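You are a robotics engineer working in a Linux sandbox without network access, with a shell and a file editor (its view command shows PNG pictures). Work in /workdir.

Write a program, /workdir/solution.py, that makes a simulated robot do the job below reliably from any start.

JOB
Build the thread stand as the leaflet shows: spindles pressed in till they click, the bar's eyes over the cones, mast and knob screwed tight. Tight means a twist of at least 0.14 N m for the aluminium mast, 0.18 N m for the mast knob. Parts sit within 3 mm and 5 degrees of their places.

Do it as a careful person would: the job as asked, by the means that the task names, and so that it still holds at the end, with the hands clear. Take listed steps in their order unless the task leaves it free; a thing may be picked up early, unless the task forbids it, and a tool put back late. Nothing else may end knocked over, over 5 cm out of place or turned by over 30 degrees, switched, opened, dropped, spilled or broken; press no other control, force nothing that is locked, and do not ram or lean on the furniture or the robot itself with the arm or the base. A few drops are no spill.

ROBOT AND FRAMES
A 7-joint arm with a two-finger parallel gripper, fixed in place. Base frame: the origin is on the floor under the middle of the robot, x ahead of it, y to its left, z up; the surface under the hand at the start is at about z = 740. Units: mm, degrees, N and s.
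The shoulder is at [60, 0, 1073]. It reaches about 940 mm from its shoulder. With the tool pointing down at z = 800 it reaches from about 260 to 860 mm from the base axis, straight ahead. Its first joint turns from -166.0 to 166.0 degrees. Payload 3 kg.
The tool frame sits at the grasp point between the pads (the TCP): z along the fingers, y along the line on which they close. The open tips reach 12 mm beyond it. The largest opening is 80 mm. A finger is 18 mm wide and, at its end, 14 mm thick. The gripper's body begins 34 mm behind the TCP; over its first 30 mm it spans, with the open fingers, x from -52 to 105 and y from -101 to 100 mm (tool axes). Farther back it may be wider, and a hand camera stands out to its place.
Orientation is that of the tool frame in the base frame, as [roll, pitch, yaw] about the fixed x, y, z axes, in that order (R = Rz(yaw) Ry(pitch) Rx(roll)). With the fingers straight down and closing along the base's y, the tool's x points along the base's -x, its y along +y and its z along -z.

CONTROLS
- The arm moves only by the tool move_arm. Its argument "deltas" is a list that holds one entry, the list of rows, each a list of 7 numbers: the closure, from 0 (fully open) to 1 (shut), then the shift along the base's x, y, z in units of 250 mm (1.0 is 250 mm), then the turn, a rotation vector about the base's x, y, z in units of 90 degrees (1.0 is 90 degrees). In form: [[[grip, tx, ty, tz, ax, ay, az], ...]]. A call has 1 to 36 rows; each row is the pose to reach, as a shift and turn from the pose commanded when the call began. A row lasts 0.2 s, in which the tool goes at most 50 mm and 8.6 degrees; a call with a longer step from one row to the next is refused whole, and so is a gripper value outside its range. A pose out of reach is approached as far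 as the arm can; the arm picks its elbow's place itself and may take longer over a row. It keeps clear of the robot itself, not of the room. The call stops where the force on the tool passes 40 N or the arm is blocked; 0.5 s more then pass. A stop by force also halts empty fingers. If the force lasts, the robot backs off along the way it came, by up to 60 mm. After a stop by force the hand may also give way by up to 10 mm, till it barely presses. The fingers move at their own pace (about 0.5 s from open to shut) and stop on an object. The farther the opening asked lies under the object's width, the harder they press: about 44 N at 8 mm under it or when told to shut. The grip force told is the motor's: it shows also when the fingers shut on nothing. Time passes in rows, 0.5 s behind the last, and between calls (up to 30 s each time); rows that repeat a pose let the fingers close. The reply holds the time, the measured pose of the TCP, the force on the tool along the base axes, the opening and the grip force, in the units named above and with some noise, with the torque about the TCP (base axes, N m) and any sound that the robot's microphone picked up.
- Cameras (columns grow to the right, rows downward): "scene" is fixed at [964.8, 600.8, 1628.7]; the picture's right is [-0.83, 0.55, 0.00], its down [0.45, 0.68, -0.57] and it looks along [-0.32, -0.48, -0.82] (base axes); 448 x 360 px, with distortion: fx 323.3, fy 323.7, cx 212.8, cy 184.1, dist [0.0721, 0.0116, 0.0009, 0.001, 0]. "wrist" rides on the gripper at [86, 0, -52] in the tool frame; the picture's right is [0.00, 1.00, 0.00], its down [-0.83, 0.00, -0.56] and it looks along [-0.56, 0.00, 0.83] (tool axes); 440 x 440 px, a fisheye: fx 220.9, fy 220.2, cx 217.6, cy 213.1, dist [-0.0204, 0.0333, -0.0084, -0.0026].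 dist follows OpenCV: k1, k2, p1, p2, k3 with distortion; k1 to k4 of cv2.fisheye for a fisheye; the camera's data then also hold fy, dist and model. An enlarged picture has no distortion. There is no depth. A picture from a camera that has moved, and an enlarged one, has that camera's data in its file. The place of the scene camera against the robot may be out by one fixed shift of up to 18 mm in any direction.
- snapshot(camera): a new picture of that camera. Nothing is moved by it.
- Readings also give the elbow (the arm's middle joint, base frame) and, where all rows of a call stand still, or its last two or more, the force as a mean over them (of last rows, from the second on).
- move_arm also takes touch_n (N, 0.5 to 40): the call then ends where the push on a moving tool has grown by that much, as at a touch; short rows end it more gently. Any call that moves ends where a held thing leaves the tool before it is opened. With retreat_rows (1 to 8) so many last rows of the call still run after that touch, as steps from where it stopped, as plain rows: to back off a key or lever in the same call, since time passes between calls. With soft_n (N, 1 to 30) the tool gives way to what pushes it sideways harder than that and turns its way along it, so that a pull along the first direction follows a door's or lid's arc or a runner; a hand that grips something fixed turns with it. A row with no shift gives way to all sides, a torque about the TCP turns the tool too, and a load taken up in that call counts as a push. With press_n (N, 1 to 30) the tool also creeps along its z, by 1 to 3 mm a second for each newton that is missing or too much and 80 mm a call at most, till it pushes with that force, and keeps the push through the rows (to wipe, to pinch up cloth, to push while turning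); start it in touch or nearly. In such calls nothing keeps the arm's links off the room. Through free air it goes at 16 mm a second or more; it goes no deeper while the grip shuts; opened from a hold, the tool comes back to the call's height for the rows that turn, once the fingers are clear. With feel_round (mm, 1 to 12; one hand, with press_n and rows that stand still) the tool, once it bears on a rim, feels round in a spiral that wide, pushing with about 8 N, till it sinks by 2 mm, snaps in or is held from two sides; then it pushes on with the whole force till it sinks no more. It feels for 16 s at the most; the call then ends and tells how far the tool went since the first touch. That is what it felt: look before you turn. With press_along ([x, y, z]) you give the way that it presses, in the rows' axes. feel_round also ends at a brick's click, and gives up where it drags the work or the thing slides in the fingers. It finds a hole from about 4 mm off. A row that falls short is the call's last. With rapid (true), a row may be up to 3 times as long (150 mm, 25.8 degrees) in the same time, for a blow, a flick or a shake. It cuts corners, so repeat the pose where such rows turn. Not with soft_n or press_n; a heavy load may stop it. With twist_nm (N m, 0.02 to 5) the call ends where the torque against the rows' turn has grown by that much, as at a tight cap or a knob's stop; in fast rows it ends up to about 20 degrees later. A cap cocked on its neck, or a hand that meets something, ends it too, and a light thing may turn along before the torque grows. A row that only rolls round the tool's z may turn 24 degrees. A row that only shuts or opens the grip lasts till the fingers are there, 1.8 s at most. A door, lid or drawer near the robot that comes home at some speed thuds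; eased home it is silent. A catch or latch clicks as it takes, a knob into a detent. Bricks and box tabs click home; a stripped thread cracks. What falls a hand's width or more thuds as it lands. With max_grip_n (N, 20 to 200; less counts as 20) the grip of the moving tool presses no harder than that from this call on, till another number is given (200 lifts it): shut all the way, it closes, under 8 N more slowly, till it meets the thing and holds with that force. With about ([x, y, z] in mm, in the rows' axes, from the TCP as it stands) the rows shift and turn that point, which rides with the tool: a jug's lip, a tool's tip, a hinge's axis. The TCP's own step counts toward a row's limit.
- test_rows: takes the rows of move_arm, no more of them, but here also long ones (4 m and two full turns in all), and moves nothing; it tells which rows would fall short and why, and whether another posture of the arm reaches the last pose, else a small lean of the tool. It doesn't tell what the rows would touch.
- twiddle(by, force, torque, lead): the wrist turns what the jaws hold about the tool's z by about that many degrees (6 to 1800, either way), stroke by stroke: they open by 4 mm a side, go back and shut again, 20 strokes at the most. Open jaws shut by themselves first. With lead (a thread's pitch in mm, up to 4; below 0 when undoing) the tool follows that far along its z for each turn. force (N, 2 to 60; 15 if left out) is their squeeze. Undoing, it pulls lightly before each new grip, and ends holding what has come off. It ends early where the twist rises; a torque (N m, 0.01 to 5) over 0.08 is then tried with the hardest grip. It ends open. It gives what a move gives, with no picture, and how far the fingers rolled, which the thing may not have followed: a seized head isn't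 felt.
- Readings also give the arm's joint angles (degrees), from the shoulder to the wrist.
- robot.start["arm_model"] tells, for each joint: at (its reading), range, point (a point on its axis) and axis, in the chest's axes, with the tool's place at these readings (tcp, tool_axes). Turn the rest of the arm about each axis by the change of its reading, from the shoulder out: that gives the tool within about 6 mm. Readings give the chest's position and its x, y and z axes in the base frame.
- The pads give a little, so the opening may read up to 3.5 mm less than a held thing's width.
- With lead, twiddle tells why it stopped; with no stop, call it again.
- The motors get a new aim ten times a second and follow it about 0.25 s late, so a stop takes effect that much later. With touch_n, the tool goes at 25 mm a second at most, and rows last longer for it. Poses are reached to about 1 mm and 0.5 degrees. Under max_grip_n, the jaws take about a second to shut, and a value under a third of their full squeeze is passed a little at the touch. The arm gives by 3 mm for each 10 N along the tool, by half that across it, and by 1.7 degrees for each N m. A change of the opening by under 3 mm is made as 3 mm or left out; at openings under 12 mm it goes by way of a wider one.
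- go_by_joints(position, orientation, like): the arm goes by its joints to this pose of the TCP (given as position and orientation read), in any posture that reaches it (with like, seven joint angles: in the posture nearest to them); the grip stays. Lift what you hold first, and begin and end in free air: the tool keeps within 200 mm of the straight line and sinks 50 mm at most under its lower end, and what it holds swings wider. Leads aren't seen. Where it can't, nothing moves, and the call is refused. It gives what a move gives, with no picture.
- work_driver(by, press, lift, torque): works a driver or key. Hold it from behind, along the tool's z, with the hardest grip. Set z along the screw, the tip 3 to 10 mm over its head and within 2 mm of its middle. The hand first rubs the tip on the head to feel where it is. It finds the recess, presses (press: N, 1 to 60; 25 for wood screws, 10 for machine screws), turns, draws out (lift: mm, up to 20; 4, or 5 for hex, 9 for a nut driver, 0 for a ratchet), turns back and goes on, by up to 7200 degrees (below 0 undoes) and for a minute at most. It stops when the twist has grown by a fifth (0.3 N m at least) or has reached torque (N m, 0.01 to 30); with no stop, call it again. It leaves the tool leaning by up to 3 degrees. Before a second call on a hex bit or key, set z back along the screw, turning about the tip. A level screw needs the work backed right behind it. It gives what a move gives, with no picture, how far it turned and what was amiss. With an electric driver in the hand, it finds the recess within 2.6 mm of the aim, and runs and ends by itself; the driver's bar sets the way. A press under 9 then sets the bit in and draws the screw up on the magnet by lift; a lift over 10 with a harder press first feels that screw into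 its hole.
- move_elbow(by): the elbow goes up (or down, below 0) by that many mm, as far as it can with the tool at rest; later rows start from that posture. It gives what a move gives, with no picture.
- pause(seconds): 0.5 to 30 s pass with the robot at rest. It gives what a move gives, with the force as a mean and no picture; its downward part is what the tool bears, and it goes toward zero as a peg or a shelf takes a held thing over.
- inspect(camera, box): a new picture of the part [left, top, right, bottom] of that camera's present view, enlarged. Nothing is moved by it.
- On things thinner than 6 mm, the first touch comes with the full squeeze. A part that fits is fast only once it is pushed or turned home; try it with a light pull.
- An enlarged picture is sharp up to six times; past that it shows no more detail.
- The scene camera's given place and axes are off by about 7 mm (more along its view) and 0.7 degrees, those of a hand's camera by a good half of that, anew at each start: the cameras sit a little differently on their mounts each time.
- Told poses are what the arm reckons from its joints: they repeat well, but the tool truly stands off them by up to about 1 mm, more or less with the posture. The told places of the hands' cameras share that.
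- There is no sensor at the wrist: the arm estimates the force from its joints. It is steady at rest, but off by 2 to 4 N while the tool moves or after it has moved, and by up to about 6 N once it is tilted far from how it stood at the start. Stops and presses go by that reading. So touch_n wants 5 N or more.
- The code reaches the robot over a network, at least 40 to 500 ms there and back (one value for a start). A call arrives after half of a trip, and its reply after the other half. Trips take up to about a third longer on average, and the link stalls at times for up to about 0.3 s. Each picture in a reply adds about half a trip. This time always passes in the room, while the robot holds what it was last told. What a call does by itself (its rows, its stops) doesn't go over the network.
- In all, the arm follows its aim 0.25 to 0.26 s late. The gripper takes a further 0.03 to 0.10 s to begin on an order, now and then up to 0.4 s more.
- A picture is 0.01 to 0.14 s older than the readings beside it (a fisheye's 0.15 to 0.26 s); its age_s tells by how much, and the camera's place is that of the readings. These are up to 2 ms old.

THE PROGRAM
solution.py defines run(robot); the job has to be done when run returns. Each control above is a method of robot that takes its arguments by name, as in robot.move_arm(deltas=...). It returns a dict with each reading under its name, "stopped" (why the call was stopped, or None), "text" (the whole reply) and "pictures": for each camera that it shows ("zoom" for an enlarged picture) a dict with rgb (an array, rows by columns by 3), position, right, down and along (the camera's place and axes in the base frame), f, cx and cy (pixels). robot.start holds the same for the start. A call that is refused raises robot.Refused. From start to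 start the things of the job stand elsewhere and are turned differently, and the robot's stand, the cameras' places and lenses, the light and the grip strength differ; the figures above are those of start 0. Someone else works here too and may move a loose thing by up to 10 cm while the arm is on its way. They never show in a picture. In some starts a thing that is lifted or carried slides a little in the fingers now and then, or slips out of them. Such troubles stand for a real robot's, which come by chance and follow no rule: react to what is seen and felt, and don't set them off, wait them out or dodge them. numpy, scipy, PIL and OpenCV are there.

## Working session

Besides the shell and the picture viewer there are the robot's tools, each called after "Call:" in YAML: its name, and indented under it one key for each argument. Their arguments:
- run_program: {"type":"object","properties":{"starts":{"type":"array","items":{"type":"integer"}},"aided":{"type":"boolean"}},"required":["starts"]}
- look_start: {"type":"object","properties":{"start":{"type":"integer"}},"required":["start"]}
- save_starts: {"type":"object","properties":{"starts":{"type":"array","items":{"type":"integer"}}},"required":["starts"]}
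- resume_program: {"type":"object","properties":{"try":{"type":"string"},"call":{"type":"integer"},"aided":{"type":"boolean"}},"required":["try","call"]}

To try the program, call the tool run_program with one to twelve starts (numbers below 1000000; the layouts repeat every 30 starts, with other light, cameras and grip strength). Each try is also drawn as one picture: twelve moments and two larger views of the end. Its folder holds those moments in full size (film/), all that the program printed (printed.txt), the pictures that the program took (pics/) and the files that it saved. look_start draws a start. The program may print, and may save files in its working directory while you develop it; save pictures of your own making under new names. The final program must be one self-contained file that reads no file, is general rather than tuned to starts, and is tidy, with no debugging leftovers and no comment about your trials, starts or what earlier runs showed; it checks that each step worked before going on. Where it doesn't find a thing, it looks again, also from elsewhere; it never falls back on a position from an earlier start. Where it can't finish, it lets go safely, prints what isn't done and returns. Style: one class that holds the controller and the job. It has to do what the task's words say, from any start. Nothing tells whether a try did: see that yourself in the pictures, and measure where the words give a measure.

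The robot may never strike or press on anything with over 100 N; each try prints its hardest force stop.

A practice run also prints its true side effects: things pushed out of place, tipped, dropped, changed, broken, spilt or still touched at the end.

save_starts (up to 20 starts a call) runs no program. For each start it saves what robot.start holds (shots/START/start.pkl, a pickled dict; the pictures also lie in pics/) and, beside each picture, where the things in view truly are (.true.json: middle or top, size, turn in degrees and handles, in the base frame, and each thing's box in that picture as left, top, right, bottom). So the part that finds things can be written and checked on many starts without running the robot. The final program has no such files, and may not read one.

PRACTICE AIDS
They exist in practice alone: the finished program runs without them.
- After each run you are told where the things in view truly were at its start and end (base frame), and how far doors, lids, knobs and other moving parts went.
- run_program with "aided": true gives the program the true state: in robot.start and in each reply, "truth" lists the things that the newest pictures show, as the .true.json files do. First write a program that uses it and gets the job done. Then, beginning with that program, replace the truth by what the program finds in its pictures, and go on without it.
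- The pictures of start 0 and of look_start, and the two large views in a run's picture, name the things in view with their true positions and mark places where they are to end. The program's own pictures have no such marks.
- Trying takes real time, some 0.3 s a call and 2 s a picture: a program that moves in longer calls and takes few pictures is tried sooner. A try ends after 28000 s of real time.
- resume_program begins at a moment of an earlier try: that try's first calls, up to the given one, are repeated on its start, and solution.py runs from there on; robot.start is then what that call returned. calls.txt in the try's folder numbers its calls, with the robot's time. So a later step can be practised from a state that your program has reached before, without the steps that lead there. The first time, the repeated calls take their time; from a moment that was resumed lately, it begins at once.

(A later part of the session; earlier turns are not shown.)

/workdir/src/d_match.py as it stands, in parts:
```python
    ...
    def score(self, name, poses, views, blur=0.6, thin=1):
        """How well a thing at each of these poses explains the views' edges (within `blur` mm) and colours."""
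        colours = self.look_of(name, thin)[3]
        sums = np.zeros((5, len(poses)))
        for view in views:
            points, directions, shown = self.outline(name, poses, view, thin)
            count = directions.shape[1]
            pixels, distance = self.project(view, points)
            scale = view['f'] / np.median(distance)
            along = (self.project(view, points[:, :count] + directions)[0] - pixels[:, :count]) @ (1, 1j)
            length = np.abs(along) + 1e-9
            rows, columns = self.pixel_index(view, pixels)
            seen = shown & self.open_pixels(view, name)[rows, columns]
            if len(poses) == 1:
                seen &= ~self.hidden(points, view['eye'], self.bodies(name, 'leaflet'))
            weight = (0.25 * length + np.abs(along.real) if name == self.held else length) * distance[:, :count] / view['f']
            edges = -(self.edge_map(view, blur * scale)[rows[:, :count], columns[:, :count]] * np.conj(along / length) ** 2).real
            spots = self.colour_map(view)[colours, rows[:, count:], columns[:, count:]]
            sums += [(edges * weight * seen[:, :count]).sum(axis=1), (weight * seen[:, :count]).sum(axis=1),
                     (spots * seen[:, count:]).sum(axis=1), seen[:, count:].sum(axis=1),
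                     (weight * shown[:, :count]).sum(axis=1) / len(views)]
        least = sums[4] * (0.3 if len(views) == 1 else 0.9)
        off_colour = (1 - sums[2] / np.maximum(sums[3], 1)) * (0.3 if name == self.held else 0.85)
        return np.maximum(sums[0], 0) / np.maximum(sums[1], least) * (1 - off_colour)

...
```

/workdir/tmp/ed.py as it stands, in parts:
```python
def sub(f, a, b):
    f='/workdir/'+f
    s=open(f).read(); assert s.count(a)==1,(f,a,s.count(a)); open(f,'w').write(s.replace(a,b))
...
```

```bash
cd /workdir; cat tmp/ed.py; python3 - <<'E'
import sys; sys.path.insert(0,'tmp')
from ed import *
sub('src/d_match.py',"weight = (0.25 * length + np.abs(along.real) if name == self.held else length) * distance[:, :count] / view['f']","weight = length * distance[:, :count] / view['f']")
E
./build.sh exp/job.py; cat tmp/sum.sh; cat tmp/off.py; cat tmp/t7.py; ls tmp runs; df -h . | tail -1
```

```text
def sub(f, a, b):
    f='/workdir/'+f
    s=open(f).read(); assert s.count(a)==1,(f,a,s.count(a)); open(f,'w').write(s.replace(a,b))
def method(f, name, text):
    """replace (or with text='' delete) a method"""
    import re
    f='/workdir/'+f
    s=open(f).read()
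    m=re.search(r'(    @\w+\n)?    def %s\(.*?(?=\n\n    (?:@|def |# ---)|\n*\Z)'%name, s, re.S)
    assert m,(f,name)
    text=text.strip('\n')
    s=s[:m.start()]+text+s[m.end():] if text else s[:m.start()]+s[m.end()+2:]
    open(f,'w').write(s)
#!/bin/bash
# summary of a run's log
for d in "$@"; do echo "== $d"; grep -E "Setback|MOUNT|check_hold|take |put_down|off_seat|False|Not done|is built|END|calibrated|Error" $d/printed.txt | sed -e 's/np.float64//g; s/array//g; s/  */ /g; s/ cpu / c/' | cut -c1-${W:-170}; done
import pickle,sys,glob,numpy as np,cv2,time
sys.path.insert(0,'/workdir'); sys.path.insert(0,'/workdir/tmp')
from core import *
import core
from show import tile
from PIL import Image
np.set_printoptions(precision=2, suppress=True, linewidth=190)
NAMES={'oblong iron foot':'foot','red thread cone':'red cone','blue thread cone':'blue cone','thread guide bar':'bar','aluminium mast':'mast','mast knob':'knob','thread stand leaflet':'leaflet','mast board':'rack','cone board':'tray','wooden spindle':'spindle','cone holder':'holder'}
STARTS=[1,3,4,6,7,8,9,10,12,15,18,19]
def truths(tr):
    out={}
    for t in tr:
        n=NAMES.get(t['name'])
        if not n: continue
        c=np.array(t['centre'])
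        if n in('spindle','holder'):
            if any(k.endswith(n) and np.linalg.norm(np.array(v['centre'])-c)<8 for k,v in out.items()): continue
            n=('second ' if 'first '+n in out else 'first ')+n
        out[n]=t
    return out
def tpose(n,t):
    R=yawed(float(t['yaw'])); return pose(np.array(t['centre'])-R@[0,96.5 if n=='leaflet' else 0,t['size'][2]/2],R)
class R:
    pass
def load(s):
    D=pickle.load(open(glob.glob(f'/workdir/runs/01[01]_start{s}/data.pkl')[0],'rb'))
    r=R(); r.start=dict(D['start'],pictures={}); b=ThreadStandBuilder(r); b.lenses=D['lenses']
    D['T']=truths(D['truth'])
    return b,D
def draw(b,view,items,scale=2):
    im=cv2.resize(view['rgb'],None,fx=scale,fy=scale,interpolation=cv2.INTER_CUBIC); im=np.clip(im*(110/np.median(im)),0,255).astype(np.uint8)
    for n,P in items:
        pts,d,shown=(p[0] for p in b.outline(n,P[None],view)); px,_=b.project(view,pts); ok=b.open_pixels(view,n)[b.pixel_index(view,px)]&shown
        for i in np.flatnonzero(ok):
            c=tuple(int(round(v*16)) for v in (px[i]+.5)*scale-.5); cv2.circle(im,c,20 if i<len(d) else 28,(255,0,255) if i<len(d) else (0,255,255),-1,cv2.LINE_AA,4)
    return im
def loadlog(run):
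    D=pickle.load(open(glob.glob(f'/workdir/runs/{run}*/log.pkl')[0],'rb'))
    r=R(); r.start=dict(D['start']); b=ThreadStandBuilder(r)
    return b,D['saved']
def restore(b,e):
    b.things=dict(e['things']); b.camera_error=e['error'].copy(); b.held=e['held']; b.in_hand=e['in_hand']; b.built=list(e['built']); b.floor=TABLE
    b.reading=dict(b.reading); b.reading['position']=e['tool'][:3,3]; b.reading['orientation']=Rotation.from_matrix(e['tool'][:3,:3]).as_euler('xyz',degrees=True); b.reading['joint angles']=e['joints']
    if e['views']: b.reading['gripper_width']=e['views'][-1]['opening']
from off import *
def diag(b,n,things,where=None):
    where=things[n] if where is None else where; H=HANDLING[kind_of(n)]
    print(n,'r',np.hypot(*where[:2,3]).round(),'z',where[2,3].round(1),'axis',where[:3,2],'leaflet local',apply(np.linalg.inv(things['leaflet']),apply(where,[[0,0,0],[0,0,100]])).round())
    for tilt in (0,24,-24,48,-48,75,-75,90,-90):
        ih=np.linalg.inv(pose((0,0,H.heights[0]),tool_axes(0.,float(tilt))))
        yaws=np.arange(0,360,5. if kind_of(n) in TURNED else 180.); T=where@pose(axes=yawed(yaws))@np.linalg.inv(ih); T=T[T[:,2,2]<0.05]
        if not len(T): continue
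        q,room=b.postures(T); g={k:b.clearance(T,q,H.opening,things={k:v}) for k,v in things.items()}; g['table']=b.clearance(T,q,H.opening,things={})
        m=np.min(list(g.values()),0); i=np.argmax(np.minimum(m,5)+np.minimum(room,8)); print('  ',tilt,'room',room[i].round(),q[i].round(),{k:v[i].round(1).item() for k,v in g.items() if v[i]<5 and (k=='table' or v[i]<g['table'][i])})
if __name__=='__main__':
  for s,n in ((3,'bar'),(6,'bar'),(6,'blue cone'),(9,'red cone'),(10,'blue cone')):
    b,D=load(s); b.floor=TABLE; b.things=pickle.load(open(f'w{s}.pkl','rb')); print(s,end=' '); diag(b,n,b.world_at(n))
  b,D=load(12); V=D['survey'][1::2]; b.camera_error=pickle.load(open('cal.pkl','rb'))[12][0]; b.find('leaflet',V); R=tpose('rack',D['T']['rack'])
  print([b.score(name,(R@pose(place))[None],V,4.) for name,place in ON_RACK.items()]); b.find('tray',V); b.find('other tray',V); print(b.things['other tray'],R)
runs:
001_start0
003_start2
004_start0
005_start0
006_start0
007_start0
008_start0
009_start0
010_start1
010_start4
010_start7
011_start10
011_start12
011_start15
011_start18
011_start19
011_start3
011_start6
011_start8
011_start9
012_start0
013_start0
014_start7
014_start8

tmp:
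a.png
a_bar.png
a_cone.png
a_holder.png
a_knob.png
a_mast.png
a_spindle.png
b.png
c.png
c1.py
cal.pkl
cal.py
col.py
cols.pkl
ed.py
grid.py
h1.py
ik.py
o1
o2
off.py
p0.png
p1.png
p2.png
p3.png
p4.png
p5.png
prof.py
prof2.py
s
show.py
sum.sh
t1.py
t2.py
t3.py
t4.py
t5.py
t6.py
t7.py
v1.py
v2.py
v3.py
v4.py
v5.py
w1.pkl
w10.pkl
w12.pkl
w15.pkl
w18.pkl
w19.pkl
w3.pkl
w4.pkl
w6.pkl
w7.pkl
w8.pkl
w9.pkl
x.npy
/dev/vda        252G  2.3G   79G   3% /
```

Call:
run_program:
  starts: [0,1,2,5]
  aided: true

```text
start 0: the program ran to its end; ended at 896 s after 264 calls; force stops 0; side effects: none; picture: runs/015_start0/film.png
truly, at the start (base frame, mm): oblong iron foot middle [787.0, 142.0, 757.0], turned 111.0 degrees; cone holder middle [571.0, -214.0, 756.0], turned -118.0 degrees; red thread cone middle [582.0, -11.0, 792.0], turned 85.0 degrees; cone holder middle [760.0, -62.0, 764.0], turned 90.0 degrees; blue thread cone middle [764.0, -191.0, 800.0], turned 62.0 degrees; thread guide bar middle [766.0, 387.0, 760.0], turned 92.0 degrees; wooden spindle middle [678.0, 339.0, 800.0], turned 92.0 degrees; wooden spindle middle [676.0, 399.0, 800.0], turned 92.0 degrees; aluminium mast middle [673.0, 470.0, 844.0], turned 92.0 degrees; mast knob middle [603.0, 406.0, 748.0], turned 163.0 degrees; thread stand leaflet middle [424.0, 90.0, 873.0], turned 92.0 degrees
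truly, at the end (base frame, mm): oblong iron foot middle [786.0, 142.0, 757.0], turned 111.0 degrees; cone holder middle [807.0, 87.0, 786.0], turned 86.0 degrees; red thread cone middle [807.0, 87.0, 825.0], turned 86.0 degrees; cone holder middle [766.0, 195.0, 786.0], turned 70.0 degrees; blue thread cone middle [766.0, 196.0, 825.0], turned -177.0 degrees; thread guide bar middle [787.0, 142.0, 941.0], turned 111.0 degrees; wooden spindle middle [807.0, 88.0, 809.0], turned 77.0 degrees; wooden spindle middle [766.0, 196.0, 809.0], turned 76.0 degrees; aluminium mast middle [786.0, 142.0, 858.0], turned 71.0 degrees; mast knob middle [786.0, 142.0, 953.0], turned 138.0 degrees; thread stand leaflet middle [424.0, 90.0, 873.0], turned 92.0 degrees; cone board middle [715.0, -110.0, 744.0], turned 90.0 degrees
p.float64(125.8143170750329))
  #247 move_arm  p[786.8, 142.0, 1012.8] d[0.2 0.1 0.1] F[-0.61, 0.38, -2.0] T[-0.15, -0.1, -0.03] w43.6 g0.1
  #248 move_arm  p[786.6, 141.3, 1016.1] d[-0.3  0.2 -0.2] F[-0.2, 0.2, -1.1] T[-0.08, -0.09, 0.13] w43.6 g0.0
  #249 move_elbow {'by': 150} p[786.6, 141.4, 1016.1] d[-0.2  0.2 -0.2] F[-0.2, 0.1, -1.2] T[-0.08, -0.1, 0.12] w43.6 g0.1 out of reach, approached as far as the arm can: row 1
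  #250 move_arm  p[787.0, 141.3, 1006.6] d[0.1 0.2 0.3] F[-0.8, 0.6, 0.5] T[-0.09, -0.02, 0.23] w43.6 g0.1
  #251 move_arm {'touch_n': 10} p[787.1, 141.1, 966.2] d[ 0.2 -0.  -0.1] F[0.2, 0.1, 1.5] T[-0.13, -0.03, 0.14] w43.6 g0.0
  #252 move_arm  p[787.1, 141.1, 966.5] d[ 0.2 -0.   0.2] F[0.13, 0.15, 1.57] T[-0.12, -0.04, 0.1] w28.4 g43.5
  #253 twiddle {'by': 1800, 'force': 20, 'torque': 0.25, 'lead': 1.0} p[786.5, 141.9, 963.9] d[0. 0. 0.] F[-0.21, 0.22, -1.01] T[-0.08, -0.09, 0.03] w44.6 g0.0 fingers rolled: 940.0 strokes: 6
  #254 twiddle {'by': 1800, 'force': 20, 'torque': 0.25, 'lead': 1.0} p[785.4, 141.7, 961.6] d[0. 0. 0.] F[-0.05, -0.47, -0.17] T[0.09, -0.02, 0.04] w44.6 g0.2 fingers rolled: 900.0 strokes: 6
  #255 twiddle {'by': 1800, 'force': 20, 'torque': 0.25, 'lead': 1.0} p[786.3, 141.5, 960.1] d[0. 0. 0.] F[-0.19, 0.48, -0.52] T[-0.21, -0.1, 0.01] w44.6 g0.1 fingers rolled: 311.0 strokes: 4 stopped: the twist at the wrist rose to the torque asked for
  #256 move_arm  p[786.3, 141.5, 960.1] d[0. 0. 0.] F[-0.18, 0.5, -0.45] T[-0.21, -0.1, 0.02] w44.6 g0.1
  #257 move_arm  p[785.9, 141.6, 1010.0] d[-0.4  0.1 -0.1] F[-0.2, 0.8, -0.7] T[-0.1, 0.04, 0.02] w44.6 g0.1
  #258 move_arm  p[748.0, 141.0, 1084.0] d[-0.2 -0.1  0. ] F[0.7, -0.5, -1.5] T[-0.08, 0.09, 0.03] w44.6 g0.1
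  #259 inspect
[883s cpu 73] refine knob True [0.79] at [787.28 141.4  952.39] tilt 0.0 yaw 111.1 err [ 1.28 -0.6  -0.61] true yaw 138.0
  #260 move_arm  p[787.4, 102.4, 1083.2] d[ 0.1 -0.4 -0.2] F[-0.3, -0.3, -0.7] T[-0.06, -0.01, 0.08] w44.6 g0.0
  #261 inspect
[888s cpu 73] refine knob True [0.79, 0.7] at [786.73 141.23 953.01] tilt 0.0 yaw 110.9 err [ 0.73 -0.77  0.01] true yaw 138.0
[888s cpu 73] off_seat knob (np.float64(0.17545868493753483), np.float64(0.00011459347208369784))
  #262 move_arm  p[654.4, 105.0, 1094.5] d[-0.3  0.4  0.9] F[0.4, -0.2, -1.2] T[-0.09, -0.01, 0.06] w44.6 g0.1
  #263 move_arm  p[588.2, 105.7, 1098.5] d[-0.2  0.2 -0.3] F[0.4, 1.0, -0.3] T[-0.17, 0.04, 0.1] w44.6 g0.1
  #264 inspect
The thread stand is built.
[895s cpu 73] END

start 1: the program ran to its end; ended at 1140 s after 277 calls; force stops 0; side effects: none; picture: runs/015_start1/film.png
truly, at the start (base frame, mm): oblong iron foot middle [600.0, 522.0, 757.0], turned -22.0 degrees; cone holder middle [784.0, 178.0, 762.0], turned -57.0 degrees; red thread cone middle [631.0, 105.0, 762.0], turned 110.0 degrees; cone holder middle [702.0, 312.0, 764.0], turned 166.0 degrees; blue thread cone middle [584.0, 241.0, 792.0], turned -93.0 degrees; thread guide bar middle [429.0, 646.0, 760.0], turned 130.0 degrees; wooden spindle middle [388.0, 554.0, 800.0], turned 130.0 degrees; wooden spindle middle [350.0, 600.0, 800.0], turned 130.0 degrees; aluminium mast middle [304.0, 656.0, 844.0], turned 130.0 degrees; mast knob middle [285.0, 528.0, 748.0], turned -150.0 degrees; thread stand leaflet middle [310.0, 283.0, 873.0], turned 137.0 degrees; mast board middle [378.0, 637.0, 754.0], turned 130.0 degrees
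truly, at the end (base frame, mm): oblong iron foot middle [600.0, 522.0, 757.0], turned -22.0 degrees; cone holder middle [654.0, 500.0, 786.0], turned 10.0 degrees; red thread cone middle [547.0, 544.0, 825.0], turned -52.0 degrees; cone holder middle [547.0, 543.0, 786.0], turned -137.0 degrees; blue thread cone middle [654.0, 500.0, 825.0], turned -50.0 degrees; thread guide bar middle [600.0, 521.0, 941.0], turned 157.0 degrees; wooden spindle middle [546.0, 544.0, 809.0], turned 119.0 degrees; wooden spindle middle [654.0, 500.0, 809.0], turned 111.0 degrees; aluminium mast middle [600.0, 522.0, 858.0], turned 98.0 degrees; mast knob middle [600.0, 522.0, 953.0], turned -175.0 degrees; thread stand leaflet middle [310.0, 283.0, 873.0], turned 137.0 degrees; mast board middle [378.0, 637.0, 754.0], turned 130.0 degrees
  #262 inspect
[951s cpu 82] check_hold knob shift [-0.15 -0.4   0.1 ] turn [-0.01  2.16  0.  ] score 0.47 at [600.33 522.05 986.46] tilt 2.3 yaw 157.1 err [ 0.33  0.05 -0.54] true yaw -178.0
       seen 0.45 [-0.15 -0.4   0.1 ] [-0.01  2.16  0.  ]
[951s cpu 82] lower knob [600.35 522.36 966.43] (array([-0.83, -2.  ,  0.  ]), np.float64(157.6610212229536)) foot at [600.63 521.81 757.5 ] tilt 0.0 yaw -22.3 err [ 0.63 -0.19  0.5 ] true yaw -22.0
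  #263 move_arm  p[600.4, 522.2, 975.5] d[ 0.1 -0.2  0.6] F[0.3, 3.1, 0.9] T[-0.3, 0.09, 0.06] w29.0 g30.1
  #264 move_arm {'touch_n': 10} p[599.9, 522.1, 966.1] d[-0.4 -0.3  3.7] F[-2.0, -0.8, 6.1] T[-0.19, 0.12, 0.07] w29.0 g30.4
  #265 twiddle {'by': 1800, 'force': 20, 'torque': 0.25, 'lead': 1.0} p[599.6, 521.6, 963.9] d[0. 0. 0.] F[0.47, 1.21, -0.11] T[-0.03, 0.08, 0.07] w45.8 g0.0 fingers rolled: 940.0 strokes: 6
  #266 twiddle {'by': 1800, 'force': 20, 'torque': 0.25, 'lead': 1.0} p[600.2, 521.3, 961.7] d[0. 0. 0.] F[0.01, 0.64, 0.42] T[-0.02, 0.07, 0.21] w44.8 g0.0 fingers rolled: 900.0 strokes: 6
  #267 twiddle {'by': 1800, 'force': 20, 'torque': 0.25, 'lead': 1.0} p[599.4, 520.9, 961.0] d[0. 0. 0.] F[0.62, 1.49, 0.52] T[0.09, 0.01, 0.03] w44.8 g0.0 fingers rolled: 286.0 strokes: 4 stopped: the twist at the wrist rose to the torque asked for
  #268 move_arm  p[599.4, 520.9, 961.0] d[0. 0. 0.] F[0.63, 1.42, 0.56] T[0.08, -0.01, 0.04] w44.8 g0.0
  #269 move_arm  p[599.4, 520.9, 1011.1] d[0.  0.  0.1] F[0.9, -0.1, -0.9] T[0.16, 0.07, 0.06] w44.8 g0.0
  #270 move_arm  p[573.4, 494.0, 1084.2] d[ 0.1 -0.5  0.2] F[2.5, -0.6, 0.7] T[0.0, 0.3, 0.08] w44.8 g0.1
  #271 inspect
[1122s cpu 82] refine knob True [0.8] at [600.88 522.2  952.19] tilt 0.0 yaw -22.5 err [ 0.88  0.2  -0.81] true yaw -175.0
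  #272 move_arm  p[573.6, 549.2, 1083.2] d[ 0.  -0.3  0. ] F[1.2, 0.8, 0.0] T[0.03, 0.06, 0.06] w44.8 g0.1
  #273 inspect
[1127s cpu 83] refine knob True [0.8, 0.75] at [600.37 521.73 953.11] tilt 0.0 yaw -22.4 err [ 0.37 -0.27  0.11] true yaw -175.0
[1127s cpu 83] off_seat knob (np.float64(0.2930313906379151), np.float64(0.00011459665254114654))
  #274 move_arm  p[527.7, 490.5, 1088.2] d[-0.   0.1 -0.8] F[-0.1, -0.1, -0.2] T[0.1, -0.02, 0.15] w44.8 g0.0
  #275 move_arm  p[481.3, 431.7, 1095.3] d[-0.5  0.3  0.4] F[1.8, 0.5, 2.4] T[-0.04, 0.23, 0.15] w44.8 g0.0
  #276 move_arm  p[451.4, 392.6, 1098.8] d[0.1 0.6 0. ] F[-0.7, -1.1, 1.9] T[0.17, 0.15, -0.05] w44.8 g0.0
  #277 inspect
The thread stand is built.
[1140s cpu 83] END

start 2: the program ran to its end; ended at 1151 s after 484 calls; force stops 0; side effects: none; picture: runs/015_start2/film.png
truly, at the start (base frame, mm): oblong iron foot middle [548.0, 490.0, 757.0], turned -134.0 degrees; cone holder middle [836.0, 286.0, 764.0], turned 136.0 degrees; red thread cone middle [784.0, 184.0, 800.0], turned 9.0 degrees; cone holder middle [767.0, 352.0, 764.0], turned 136.0 degrees; blue thread cone middle [717.0, 258.0, 800.0], turned 101.0 degrees; thread guide bar middle [410.0, 713.0, 760.0], turned 138.0 degrees; wooden spindle middle [384.0, 616.0, 800.0], turned 138.0 degrees; wooden spindle middle [339.0, 656.0, 800.0], turned 138.0 degrees; aluminium mast middle [285.0, 704.0, 844.0], turned 138.0 degrees; mast knob middle [425.0, 554.0, 748.0], turned 154.0 degrees; thread stand leaflet middle [408.0, 269.0, 873.0], turned 137.0 degrees; orange t-shirt middle [848.0, 79.0, 746.0], its own corners (two of the hem, then the upper outer ends) [[631.0, -28.0, 742.0], [636.0, -29.0, 756.0],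 [922.0, 148.0, 749.0], [942.0, 142.0, 748.0]], the middle of its top edge [1051.0, 164.0, 749.0], 47% lying open
truly, at the end (base frame, mm): oblong iron foot middle [548.0, 490.0, 757.0], turned -134.0 degrees; cone holder middle [836.0, 286.0, 764.0], turned 136.0 degrees; red thread cone middle [784.0, 184.0, 800.0], turned 9.0 degrees; cone holder middle [767.0, 352.0, 764.0], turned 136.0 degrees; blue thread cone middle [717.0, 258.0, 800.0], turned 101.0 degrees; thread guide bar middle [75.0, 501.0, 744.0], turned 81.0 degrees; wooden spindle middle [1031.0, 622.0, 746.0], turned -173.0 degrees; wooden spindle middle [339.0, 656.0, 800.0], turned 138.0 degrees; aluminium mast middle [285.0, 704.0, 844.0], turned 138.0 degrees; mast knob middle [99.0, 699.0, 748.0], turned -177.0 degrees; thread stand leaflet middle [408.0, 269.0, 873.0], turned 137.0 degrees
pect
[1115s cpu 274] refine knob True [0.8, 0.9, 0.84] at [ 98.42 697.38 748.77] tilt 0.0 yaw -117.6 err [-0.58 -0.62  0.77] true yaw -177.0
  #467 move_arm  p[98.4, 697.5, 798.3] d[-0.   0.1  0. ] F[1.2, 4.0, -1.4] T[-0.4, 0.23, 0.11] w42.9 g0.0
  #468 move_arm {'touch_n': 10} p[98.3, 697.4, 757.8] d[-0.1  0.  -0.5] F[4.0, 2.1, 0.7] T[-0.13, 0.37, 0.13] w42.9 g0.0
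  #469 move_arm  p[98.1, 697.4, 757.9] d[-0.3  0.  -0.4] F[2.79, 3.01, -0.35] T[-0.28, 0.24, 0.26] w29.0 g42.3
  #470 move_arm {'touch_n': 12} p[98.3, 697.3, 807.8] d[-0.1 -0.1 -0.5] F[-1.3, 4.9, -2.2] T[-0.51, -0.01, -0.06] w29.0 g41.8
[1124s cpu 274] put_down knob [100.06 700.11 740.37]
  #471 move_arm  p[100.3, 700.1, 782.3] d[ 0.3  0.1 -0.2] F[0.7, 2.9, -0.5] T[-0.3, 0.1, 0.24] w29.0 g41.9
  #472 inspect
[1126s cpu 275] check_hold knob shift [-2.04 -0.24  1.99] turn [-0.    0.18 -0.  ] score 0.58 at [101.49 701.84 771.17] tilt 0.4 yaw -117.9 err [ 0.49  1.84 -0.83] true yaw -177.0
       seen 0.55 [-2.04 -0.24  1.99] [-0.    0.18 -0.  ]
  #473 move_arm  p[98.7, 698.4, 771.3] d[-0.1  0.1 -0.2] F[1.7, 2.9, 1.4] T[-0.26, 0.23, 0.25] w29.0 g42.5
  #474 move_arm {'touch_n': 8} p[98.8, 698.6, 758.0] d[-0.   0.3  1.5] F[1.1, 1.8, 4.9] T[-0.11, 0.22, 0.32] w29.0 g42.2
  #475 move_arm  p[98.8, 698.4, 756.1] d[-0.   0.1 -0.4] F[1.27, 3.21, 3.05] T[-0.24, 0.25, 0.2] w42.9 g0.0
  #476 move_arm  p[98.9, 698.0, 806.2] d[ 0.1 -0.3 -0.3] F[1.4, 3.2, -3.1] T[-0.15, 0.08, 0.01] w42.9 g0.1
  #477 move_arm  p[407.1, 682.6, 904.7] d[-0.8  0.  -0.3] F[1.9, 3.1, -0.1] T[-0.19, 0.15, 0.21] w42.9 g0.0
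  #478 inspect
[1139s cpu 276] refine first spindle True [0.53] at [450.55 723.45 744.4 ] tilt 97.2 yaw 143.3 err [111.55  67.45 -55.6 ] true yaw 138.0
  #479 move_arm  p[479.9, 672.8, 905.1] d[0.  0.2 0.3] F[0.3, 3.8, 0.2] T[-0.46, -0.03, 0.06] w42.9 g0.1
  #480 inspect
[1143s cpu 276] refine first spindle True [0.53, 0.47] at [449.23 723.94 744.94] tilt 91.1 yaw 157.9 err [110.23  67.94 -55.06] true yaw 138.0
Setback: the first spindle cannot be gripped.
  #481 move_arm  p[479.9, 672.8, 905.1] d[0.  0.1 0.2] F[0.27, 3.78, 0.21] T[-0.46, -0.04, 0.06] w53.1 g0.2
  #482 move_arm  p[458.5, 499.1, 1026.7] d[ 0.2 -0.3 -0.7] F[-0.4, 1.1, -1.6] T[-0.05, 0.05, 0.06] w53.1 g0.0
  #483 move_arm  p[445.6, 398.5, 1098.5] d[-0.1  0.2 -0.3] F[1.2, 3.1, -1.9] T[-0.13, 0.07, -0.08] w53.1 g0.1
  #484 inspect
Not done: first spindle, second spindle, mast, first holder, second holder, red cone, blue cone, bar, knob.
[1150s cpu 276] END

start 5: the program ran to its end; ended at 787 s after 262 calls; force stops 0; side effects: none; picture: runs/015_start5/film.png
truly, at the start (base frame, mm): oblong iron foot middle [567.0, 484.0, 757.0], turned 167.0 degrees; cone holder middle [848.0, 294.0, 764.0], turned 11.0 degrees; red thread cone middle [601.0, 291.0, 792.0], turned -47.0 degrees; cone holder middle [674.0, 213.0, 756.0], turned 38.0 degrees; blue thread cone middle [741.0, 376.0, 800.0], turned -54.0 degrees; thread guide bar middle [453.0, 708.0, 760.0], turned 135.0 degrees; wooden spindle middle [421.0, 612.0, 800.0], turned 135.0 degrees; wooden spindle middle [378.0, 655.0, 800.0], turned 135.0 degrees; aluminium mast middle [327.0, 706.0, 844.0], turned 135.0 degrees; mast knob middle [328.0, 567.0, 748.0], turned -66.0 degrees; thread stand leaflet middle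 [362.0, 315.0, 873.0], turned 134.0 degrees
truly, at the end (base frame, mm): oblong iron foot middle [567.0, 484.0, 757.0], turned 167.0 degrees; cone holder middle [511.0, 497.0, 786.0], turned 50.0 degrees; red thread cone middle [623.0, 472.0, 825.0], turned 0.0 degrees; cone holder middle [624.0, 472.0, 786.0], turned 40.0 degrees; blue thread cone middle [511.0, 497.0, 825.0], turned 63.0 degrees; thread guide bar middle [568.0, 485.0, 941.0], turned 167.0 degrees; wooden spindle middle [624.0, 472.0, 809.0], turned 112.0 degrees; wooden spindle middle [510.0, 497.0, 809.0], turned 115.0 degrees; aluminium mast middle [567.0, 484.0, 858.0], turned 113.0 degrees; mast knob middle [567.0, 484.0, 953.0], turned -98.0 degrees; thread stand leaflet middle [362.0, 315.0, 873.0], turned 134.0 degrees
0s cpu 77] refine foot True [0.57] at [566.94 484.58 757.5 ] tilt 0.0 yaw 167.4 err [-0.06  0.58  0.5 ] true yaw 167.0
  #248 inspect
[620s cpu 77] check_hold knob shift [0. 0. 0.] turn [0. 0. 0.] score 0.36 at [567.81 484.56 986.8 ] tilt 0.1 yaw -22.6 err [-0.19  0.56 -0.2 ] true yaw -99.0
       seen 0.57 [-0.15 -0.56  0.17] [-0.    1.27  0.  ]
[620s cpu 77] lower knob [567.12 484.51 966.4 ] (array([ 0., -0.,  0.]), np.float64(-22.635412152119983)) foot at [566.94 484.58 757.5 ] tilt 0.0 yaw 167.4 err [-0.06  0.58  0.5 ] true yaw 167.0
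  #249 move_arm  p[567.1, 484.6, 974.8] d[-0.   0.1 -0.1] F[0.0, 0.2, -0.5] T[-0.01, 0.0, -0.1] w28.4 g31.1
  #250 move_arm {'touch_n': 10} p[566.6, 484.6, 966.0] d[-0.5  0.1  3.6] F[-0.5, -1.1, 5.2] T[-0.02, 0.04, -0.15] w28.4 g31.0
  #251 twiddle {'by': 1800, 'force': 20, 'torque': 0.25, 'lead': 1.0} p[567.1, 484.1, 962.6] d[0. 0. 0.] F[0.05, -0.19, 0.73] T[0.05, 0.03, -0.1] w44.8 g0.0 fingers rolled: 1130.0 strokes: 7
  #252 twiddle {'by': 1800, 'force': 20, 'torque': 0.25, 'lead': 1.0} p[566.5, 485.0, 959.9] d[0. 0. 0.] F[0.75, 0.39, -0.25] T[0.01, 0.03, -0.08] w44.8 g0.1 fingers rolled: 890.0 strokes: 6
  #253 twiddle {'by': 1800, 'force': 20, 'torque': 0.25, 'lead': 1.0} p[567.2, 484.3, 959.2] d[0. 0. 0.] F[0.19, -0.79, 0.97] T[0.04, 0.08, -0.15] w44.8 g0.0 fingers rolled: 135.0 strokes: 3 stopped: the twist at the wrist rose to the torque asked for
  #254 move_arm  p[567.2, 484.3, 959.2] d[0. 0. 0.] F[0.17, -0.91, 0.97] T[0.04, 0.07, -0.15] w44.8 g0.0
  #255 move_arm  p[566.7, 484.7, 1009.0] d[-0.5  0.4 -0.2] F[-0.6, -0.8, -0.5] T[0.14, -0.05, -0.13] w44.8 g0.1
  #256 move_arm  p[533.7, 464.9, 1083.7] d[ 0.2 -0.4 -0.3] F[0.8, -2.0, -0.4] T[0.19, 0.04, -0.09] w44.8 g0.0
  #257 inspect
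[776s cpu 77] refine knob True [0.86] at [567.13 484.59 953.26] tilt 0.0 yaw 167.3 err [0.13 0.59 0.26] true yaw -98.0
  #258 move_arm  p[586.5, 451.3, 1084.2] d[ 0.1  0.2 -0. ] F[-0.8, -0.5, 0.1] T[0.02, -0.13, -0.12] w44.8 g0.0
  #259 inspect
[781s cpu 78] refine knob True [0.87, 0.78] at [567.06 484.63 953.39] tilt 0.0 yaw 167.2 err [0.06 0.63 0.39] true yaw -98.0
[781s cpu 78] off_seat knob (np.float64(0.4118510044164055), np.float64(0.00011459665254114654))
  #260 move_arm  p[498.5, 408.9, 1093.7] d[ 0.1 -0.4 -0.2] F[0.1, -2.4, 0.1] T[0.34, 0.08, 0.0] w44.8 g0.0
  #261 move_arm  p[454.7, 388.6, 1098.7] d[ 0.3  0.2 -0.1] F[-0.4, -0.6, -0.6] T[0.06, -0.04, -0.15] w44.8 g0.0
  #262 inspect
The thread stand is built.
[787s cpu 78] END
```

```bash
cd /workdir; tmp/sum.sh runs/015_start2 | head -70; tmp/sum.sh runs/015_start0 runs/015_start1 runs/015_start5 | grep -E "==|Setback|put_down|False"; grep -h "seen" runs/015_start[015]/printed.txt
```

```text
== runs/015_start2
[56s c20] calibrated [-1.49 -0.1 0.73 -0.19 0.45 -0.29] at [547.87 489.8 757.5 ] tilt 0.0 yaw -133.7 err [-0.13 -0.2 0.5 ] true yaw -134.0
[56s c27] MOUNT first spindle
[72s c29] take first spindle point [ 0. -0. 85.] tilt 0.0 tool [383.48 616. 833.22] lean (([ 0., 0., -0.]), (-82.15387103282022))
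[90s c31] check_hold first spindle shift [0. 0. 0.] turn [0. 0. 0.] score 0.5 at [588.16 532.13 847.65] tilt 0.1 yaw -88.5 err [0.16 3.13 0.65] true yaw 133.0
[150s c31] take first spindle point [ 0. -0. 85.] tilt 0.0 tool [588.44 531.37 838.19] lean (([ 0., -0., 0.]), (-88.76042431060115))
Setback: the first spindle is not in the fingers.
[162s c31] MOUNT first spindle
[165s c31] refine first spindle False [0.0] at [588.44 531.37 805.69] tilt 0.0 yaw -133.8 err [ 249.44 -124.63 5.69] true yaw 138.0
[207s c44] take bar point [24. -0. 13.5] tilt 0.0 tool [427.53 697.34 769.13] lean (([-0., 0., 0.]), (-41.583167121306325))
[225s c45] put_down bar [199.95 549.87 740.51]
[236s c50] check_hold bar shift [0. 0. 0.] turn [0. 0. 0.] score 0.37 at [199.9 549.65 769.21] tilt 0.1 yaw -109.8 err [-0.1 -0.35 -0.79] true yaw 70.0
[248s c51] refine first spindle False [0.2] at [412.67 682.72 748.83] tilt 95.7 yaw 137.8 err [ 73.67 26.72 -51.17] true yaw 138.0
[286s c66] take knob point [ 0. -0. 17.5] tilt 0.0 tool [424.35 553.77 757.55] lean (([-0., 0., 0.]), (-159.31934017196917))
[305s c67] put_down knob [ 99.82 699.77 739.94]
[311s c68] check_hold knob shift [-0.18 -0.08 -0.24] turn [ 0.01 2.12 -0. ] score 0.47 at [ 99.67 699.39 773.7 ] tilt 2.1 yaw -128.3 err [-0.33 -0.61 0.7 ] true yaw -175.
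[345s c76] take bar point [ 0. -0. 13.5] tilt 0.0 tool [200.06 549.74 753.5 ] lean (([ 0., 0., -0.]), (-110.04785388380219))
[358s c77] put_down bar [124.95 549.78 739.83]
[361s c77] check_hold bar shift [0. 0. 0.] turn [0. 0. 0.] score 0.55 at [125.49 549.4 768.83] tilt 0.3 yaw -103.0 err [-0.51 -0.6 -0.17] true yaw 77.0
[372s c78] refine first spindle False [0.12] at [345.5 606.18 743.93] tilt 92.9 yaw 139.7 err [ 6.5 -49.82 -56.07] true yaw 138.0
[413s c89] take bar point [ 0. -0. 13.5] tilt 0.0 tool [125.1 549.65 753.33] lean (([ 0., 0., -0.]), (-102.41504557180066))
[418s c90] refine bar False [0.73, 0.75, 0.0] at [125.1 549.65 743.83] tilt 0.0 yaw -102.4 err [-14.9 85.65 -0.17] true yaw 79.0
Setback: the bar has been moved.
[420s c90] MOUNT first spindle
[437s c97] refine bar False [0.01] at [125.1 549.65 743.83] tilt 0.0 yaw -102.4 err [-14.9 85.65 -0.17] true yaw 79.0
[467s c103] take bar point [ 0. -0. 13.5] tilt 0.0 tool [139.54 463.98 753.48] lean (([-0., -0., 0.]), (-101.43718489525551))
[482s c103] put_down bar [ 74.99 499.94 740.07]
[484s c104] check_hold bar shift [0. 0. 0.] turn [0. 0. 0.] score 0.53 at [ 74.95 500.12 769.37] tilt 0.4 yaw -98.7 err [-0.05 0.12 0.37] true yaw 81.0
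[515s c117] take knob point [ 0. -0. 17.5] tilt 0.0 tool [ 99.95 700.25 757.63] lean (([-0., -0., 0.]), (-107.35340636447255))
[533s c118] put_down knob [ 99.92 749.74 740.71]
[535s c118] check_hold knob shift [-2.03 -0.11 2.01] turn [ 0. 0.3 -0. ] score 0.6 at [101.15 751.5 772.2 ] tilt 0.2 yaw -107.8 err [ 0.15 1.5 -1.8 ] true yaw -175.0
[566s c131] take knob point [ 0. -0. 17.5] tilt 0.0 tool [ 99.16 747.78 758.06] lean (([ 0., -0., 0.]), (-117.27624064076348))
[584s c132] put_down knob [100.12 750.24 740.41]
[586s c132] check_hold knob shift [-2.03 -0. 2.13] turn [-0. 0.16 0. ] score 0.57 at [101.15 751.96 771.19] tilt 0.1 yaw -117.4 err [ 1.15 1.96 -1.81] true yaw -175.0
[616s c146] take knob point [ 0. -0. 17.5] tilt 0.0 tool [ 99.3 748.2 757.94] lean (([ 0., -0., 0.]), (-117.23682158016459))
[634s c146] put_down knob [100.09 750.18 740.35]
[635s c146] check_hold knob shift [0. 0. 0.] turn [0. 0. 0.] score 0.31 at [ 99.32 750.2 773.25] tilt 0.2 yaw -117.5 err [-0.68 0.2 0.25] true yaw -175.0
Setback: the first spindle cannot be gripped.
[653s c148] MOUNT first spindle
[674s c162] take knob point [ 0. -0. 17.5] tilt 0.0 tool [100.72 750.7 757.82] lean (([ 0., -0., 0.]), (-17.164821276451452))
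[694s c162] put_down knob [100.36 749.89 740.33]
[696s c162] check_hold knob shift [0. 0. 0.] turn [0. 0. 0.] score 0.36 at [100.26 749.7 773.53] tilt 0.1 yaw -17.3 err [ 0.26 -0.3 -0.47] true yaw -176.0
[728s c177] take knob point [ 0. -0. 17.5] tilt 0.0 tool [100.23 750.44 757.86] lean (([ 0., -0., 0.]), (-18.52827525012301))
[746s c177] put_down knob [ 99.85 750.05 740.2 ]
[748s c178] check_hold knob shift [0. 0. 0.] turn [0. 0. 0.] score 0.51 at [ 99.96 750.76 773.6 ] tilt 0.1 yaw -17.8 err [-0.04 -0.24 0.6 ] true yaw -176.0
[780s c192] take knob point [ 0. -0. 17.5] tilt 0.0 tool [100.04 750.36 757.92] lean (([-0., -0., 0.]), (-22.043983858513517))
[799s c192] put_down knob [100.5 749.79 739.6 ]
[801s c193] check_hold knob shift [0. 0. 0.] turn [0. 0. 0.] score 0.29 at [100.64 749.99 772.51] tilt 0.2 yaw -22.5 err [ 0.64 -0.01 0.51] true yaw -176.0
[833s c206] take knob point [ 0. -0. 17.5] tilt 0.0 tool [ 99.74 750.96 757.73] lean (([ 0., -0., 0.]), (-17.33806286378595))
[850s c207] put_down knob [ 99.91 750.03 740.43]
[852s c207] check_hold knob shift [0. 0. 0.] turn [0. 0. 0.] score 0.36 at [100.11 750.33 773.13] tilt 0.0 yaw -17.5 err [0.11 0.33 0.13] true yaw -176.0
[870s c209] refine first spindle False [0.42, 0.14] at [344.93 604.91 752.53] tilt 97.3 yaw 142.1 err [ 5.93 -51.09 -47.47] true yaw 138.0
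Setback: the first spindle cannot be gripped.
[899s c214] MOUNT first spindle
[901s c214] refine first spindle False [0.36] at [409.73 609.25 742.71] tilt 90.1 yaw 88.8 err [ 70.73 -46.75 -57.29] true yaw 138.0
[944s c231] take knob point [ 0. -0. 17.5] tilt 0.0 tool [100.26 750.32 757.77] lean (([-0., 0., 0.]), (-127.52452942678303))
[962s c231] put_down knob [ 99.86 699.83 740.43]
[964s c232] check_hold knob shift [0. 0. 0.] turn [0. 0. 0.] score 0.4 at [ 99.57 699.76 773.53] tilt 0.2 yaw -128.0 err [-0.43 -0.24 0.53] true yaw -176.0
[999s c246] take knob point [ 0. -0. 17.5] tilt 0.0 tool [ 99.39 700.23 758.02] lean (([-0., -0., 0.]), (-117.69340283621126))
[1018s c246] put_down knob [ 99.96 699.93 740.02]
[1019s c247] check_hold knob shift [0. 0. 0.] turn [0. 0. 0.] score 0.46 at [100.16 699.59 773.02] tilt 0.2 yaw -118.1 err [ 0.16 -0.41 0.02] true yaw -177.0
[1053s c260] take knob point [ 0. -0. 17.5] tilt 0.0 tool [ 99.79 700.66 757.83] lean (([ 0., -0., 0.]), (-117.96725491070539))
[1071s c261] put_down knob [ 99.86 699.74 739.52]
[1073s c261] check_hold knob shift [-1.99 -0.12 1.95] turn [-0. 0.04 -0. ] score 0.55 at [100.71 701.57 770.58] tilt 0.2 yaw -118.0 err [ 0.71 1.57 -1.42] true yaw -177.0
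[1106s c274] take knob point [ 0. -0. 17.5] tilt 0.0 tool [ 98.32 697.7 758.18] lean (([ 0., -0., 0.]), (-117.57647013403175))
[1124s c274] put_down knob [100.06 700.11 740.37]
[1126s c275] check_hold knob shift [-2.04 -0.24 1.99] turn [-0. 0.18 -0. ] score 0.58 at [101.49 701.84 771.17] tilt 0.4 yaw -117.9 err [ 0.49 1.84 -0.83] true yaw -177.0
Setback: the first spindle cannot be gripped.
Not done: first spindle, second spindle, mast, first holder, second holder, red cone, blue cone, bar, knob.
[1150s c276] END
== runs/015_start0
== runs/015_start1
Setback: the mast has not come tight.
== runs/015_start5
[376s c50] refine second holder False [0.76, 0.77, 0.24] at [847.65 294.69 764.3 ] tilt 0.0 yaw 0.2 err [-0.35 0.69 0.3 ] true yaw 11.0
Setback: the second holder has been moved.
       seen 0.60 [-0.04 -0.04  0.06] [ 0.   -0.21 -0.  ]
       seen 0.58 [-0.03 -0.31 -0.34] [ 0.01 -0.   -0.  ]
       seen 0.41 [ 0.01 -0.26 -0.48] [-0.01  0.02  0.  ]
       seen 0.47 [-0.11 -0.12 -0.16] [ 0.03  0.   -0.  ]
       seen 0.48 [-0.04 -0.01 -0.03] [-0.02  0.1   0.  ]
       seen 0.46 [-0.05 -0.38  0.12] [-0.08 -0.08  0.  ]
       seen 0.46 [ 0.01 -0.64  0.1 ] [-0.17  0.19 -0.  ]
       seen 0.54 [ 0.   -0.26  0.29] [-0.02 -0.15 -0.12]
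       seen 0.42 [-0.17 -0.17 -0.06] [ 0.    2.85 -0.  ]
       seen 0.66 [-0.02 -0.2   0.04] [-0.19 -0.06 -0.  ]
       seen 0.61 [-0.01 -0.05 -0.07] [0.02 0.07 0.  ]
       seen 0.48 [ 0.03 -0.36 -0.1 ] [-0.16  0.02 -0.  ]
       seen 0.43 [ 0.07 -0.14  0.17] [0.02 0.2  0.  ]
       seen 0.47 [ 0.02 -0.02  0.12] [-0.  -0.2 -0. ]
       seen 0.36 [-0.09 -0.35 -0.3 ] [-0.01 -0.6  -0.02]
       seen 0.48 [ 0.19 -0.07 -0.  ] [ 0.06 -0.88  0.  ]
       seen 0.52 [ 0.08 -0.41  0.22] [ 0.   -0.27 -0.16]
       seen 0.45 [-0.15 -0.4   0.1 ] [-0.01  2.16  0.  ]
       seen 0.65 [-0.04 -0.46 -0.27] [-0.11  0.13 -0.  ]
       seen 0.66 [0.06 0.1  0.3 ] [-0.04  0.35  0.  ]
       seen 0.51 [ 0.07 -0.29  0.43] [-0.18  0.64 -0.  ]
       seen 0.43 [-0.01 -0.24 -0.15] [-0.04  0.27 -0.  ]
       seen 0.60 [-0.03 -0.45 -0.03] [ 0.   -0.28  0.  ]
       seen 0.44 [-0.02 -0.36 -0.15] [-0.06  0.29  0.  ]
       seen 0.48 [ 0.1  -0.68 -1.1 ] [ 0.09 -0.72 -0.  ]
       seen 0.57 [ 0.01 -0.34  0.2 ] [0.01 0.06 0.02]
       seen 0.57 [-0.15 -0.56  0.17] [-0.    1.27  0.  ]
```

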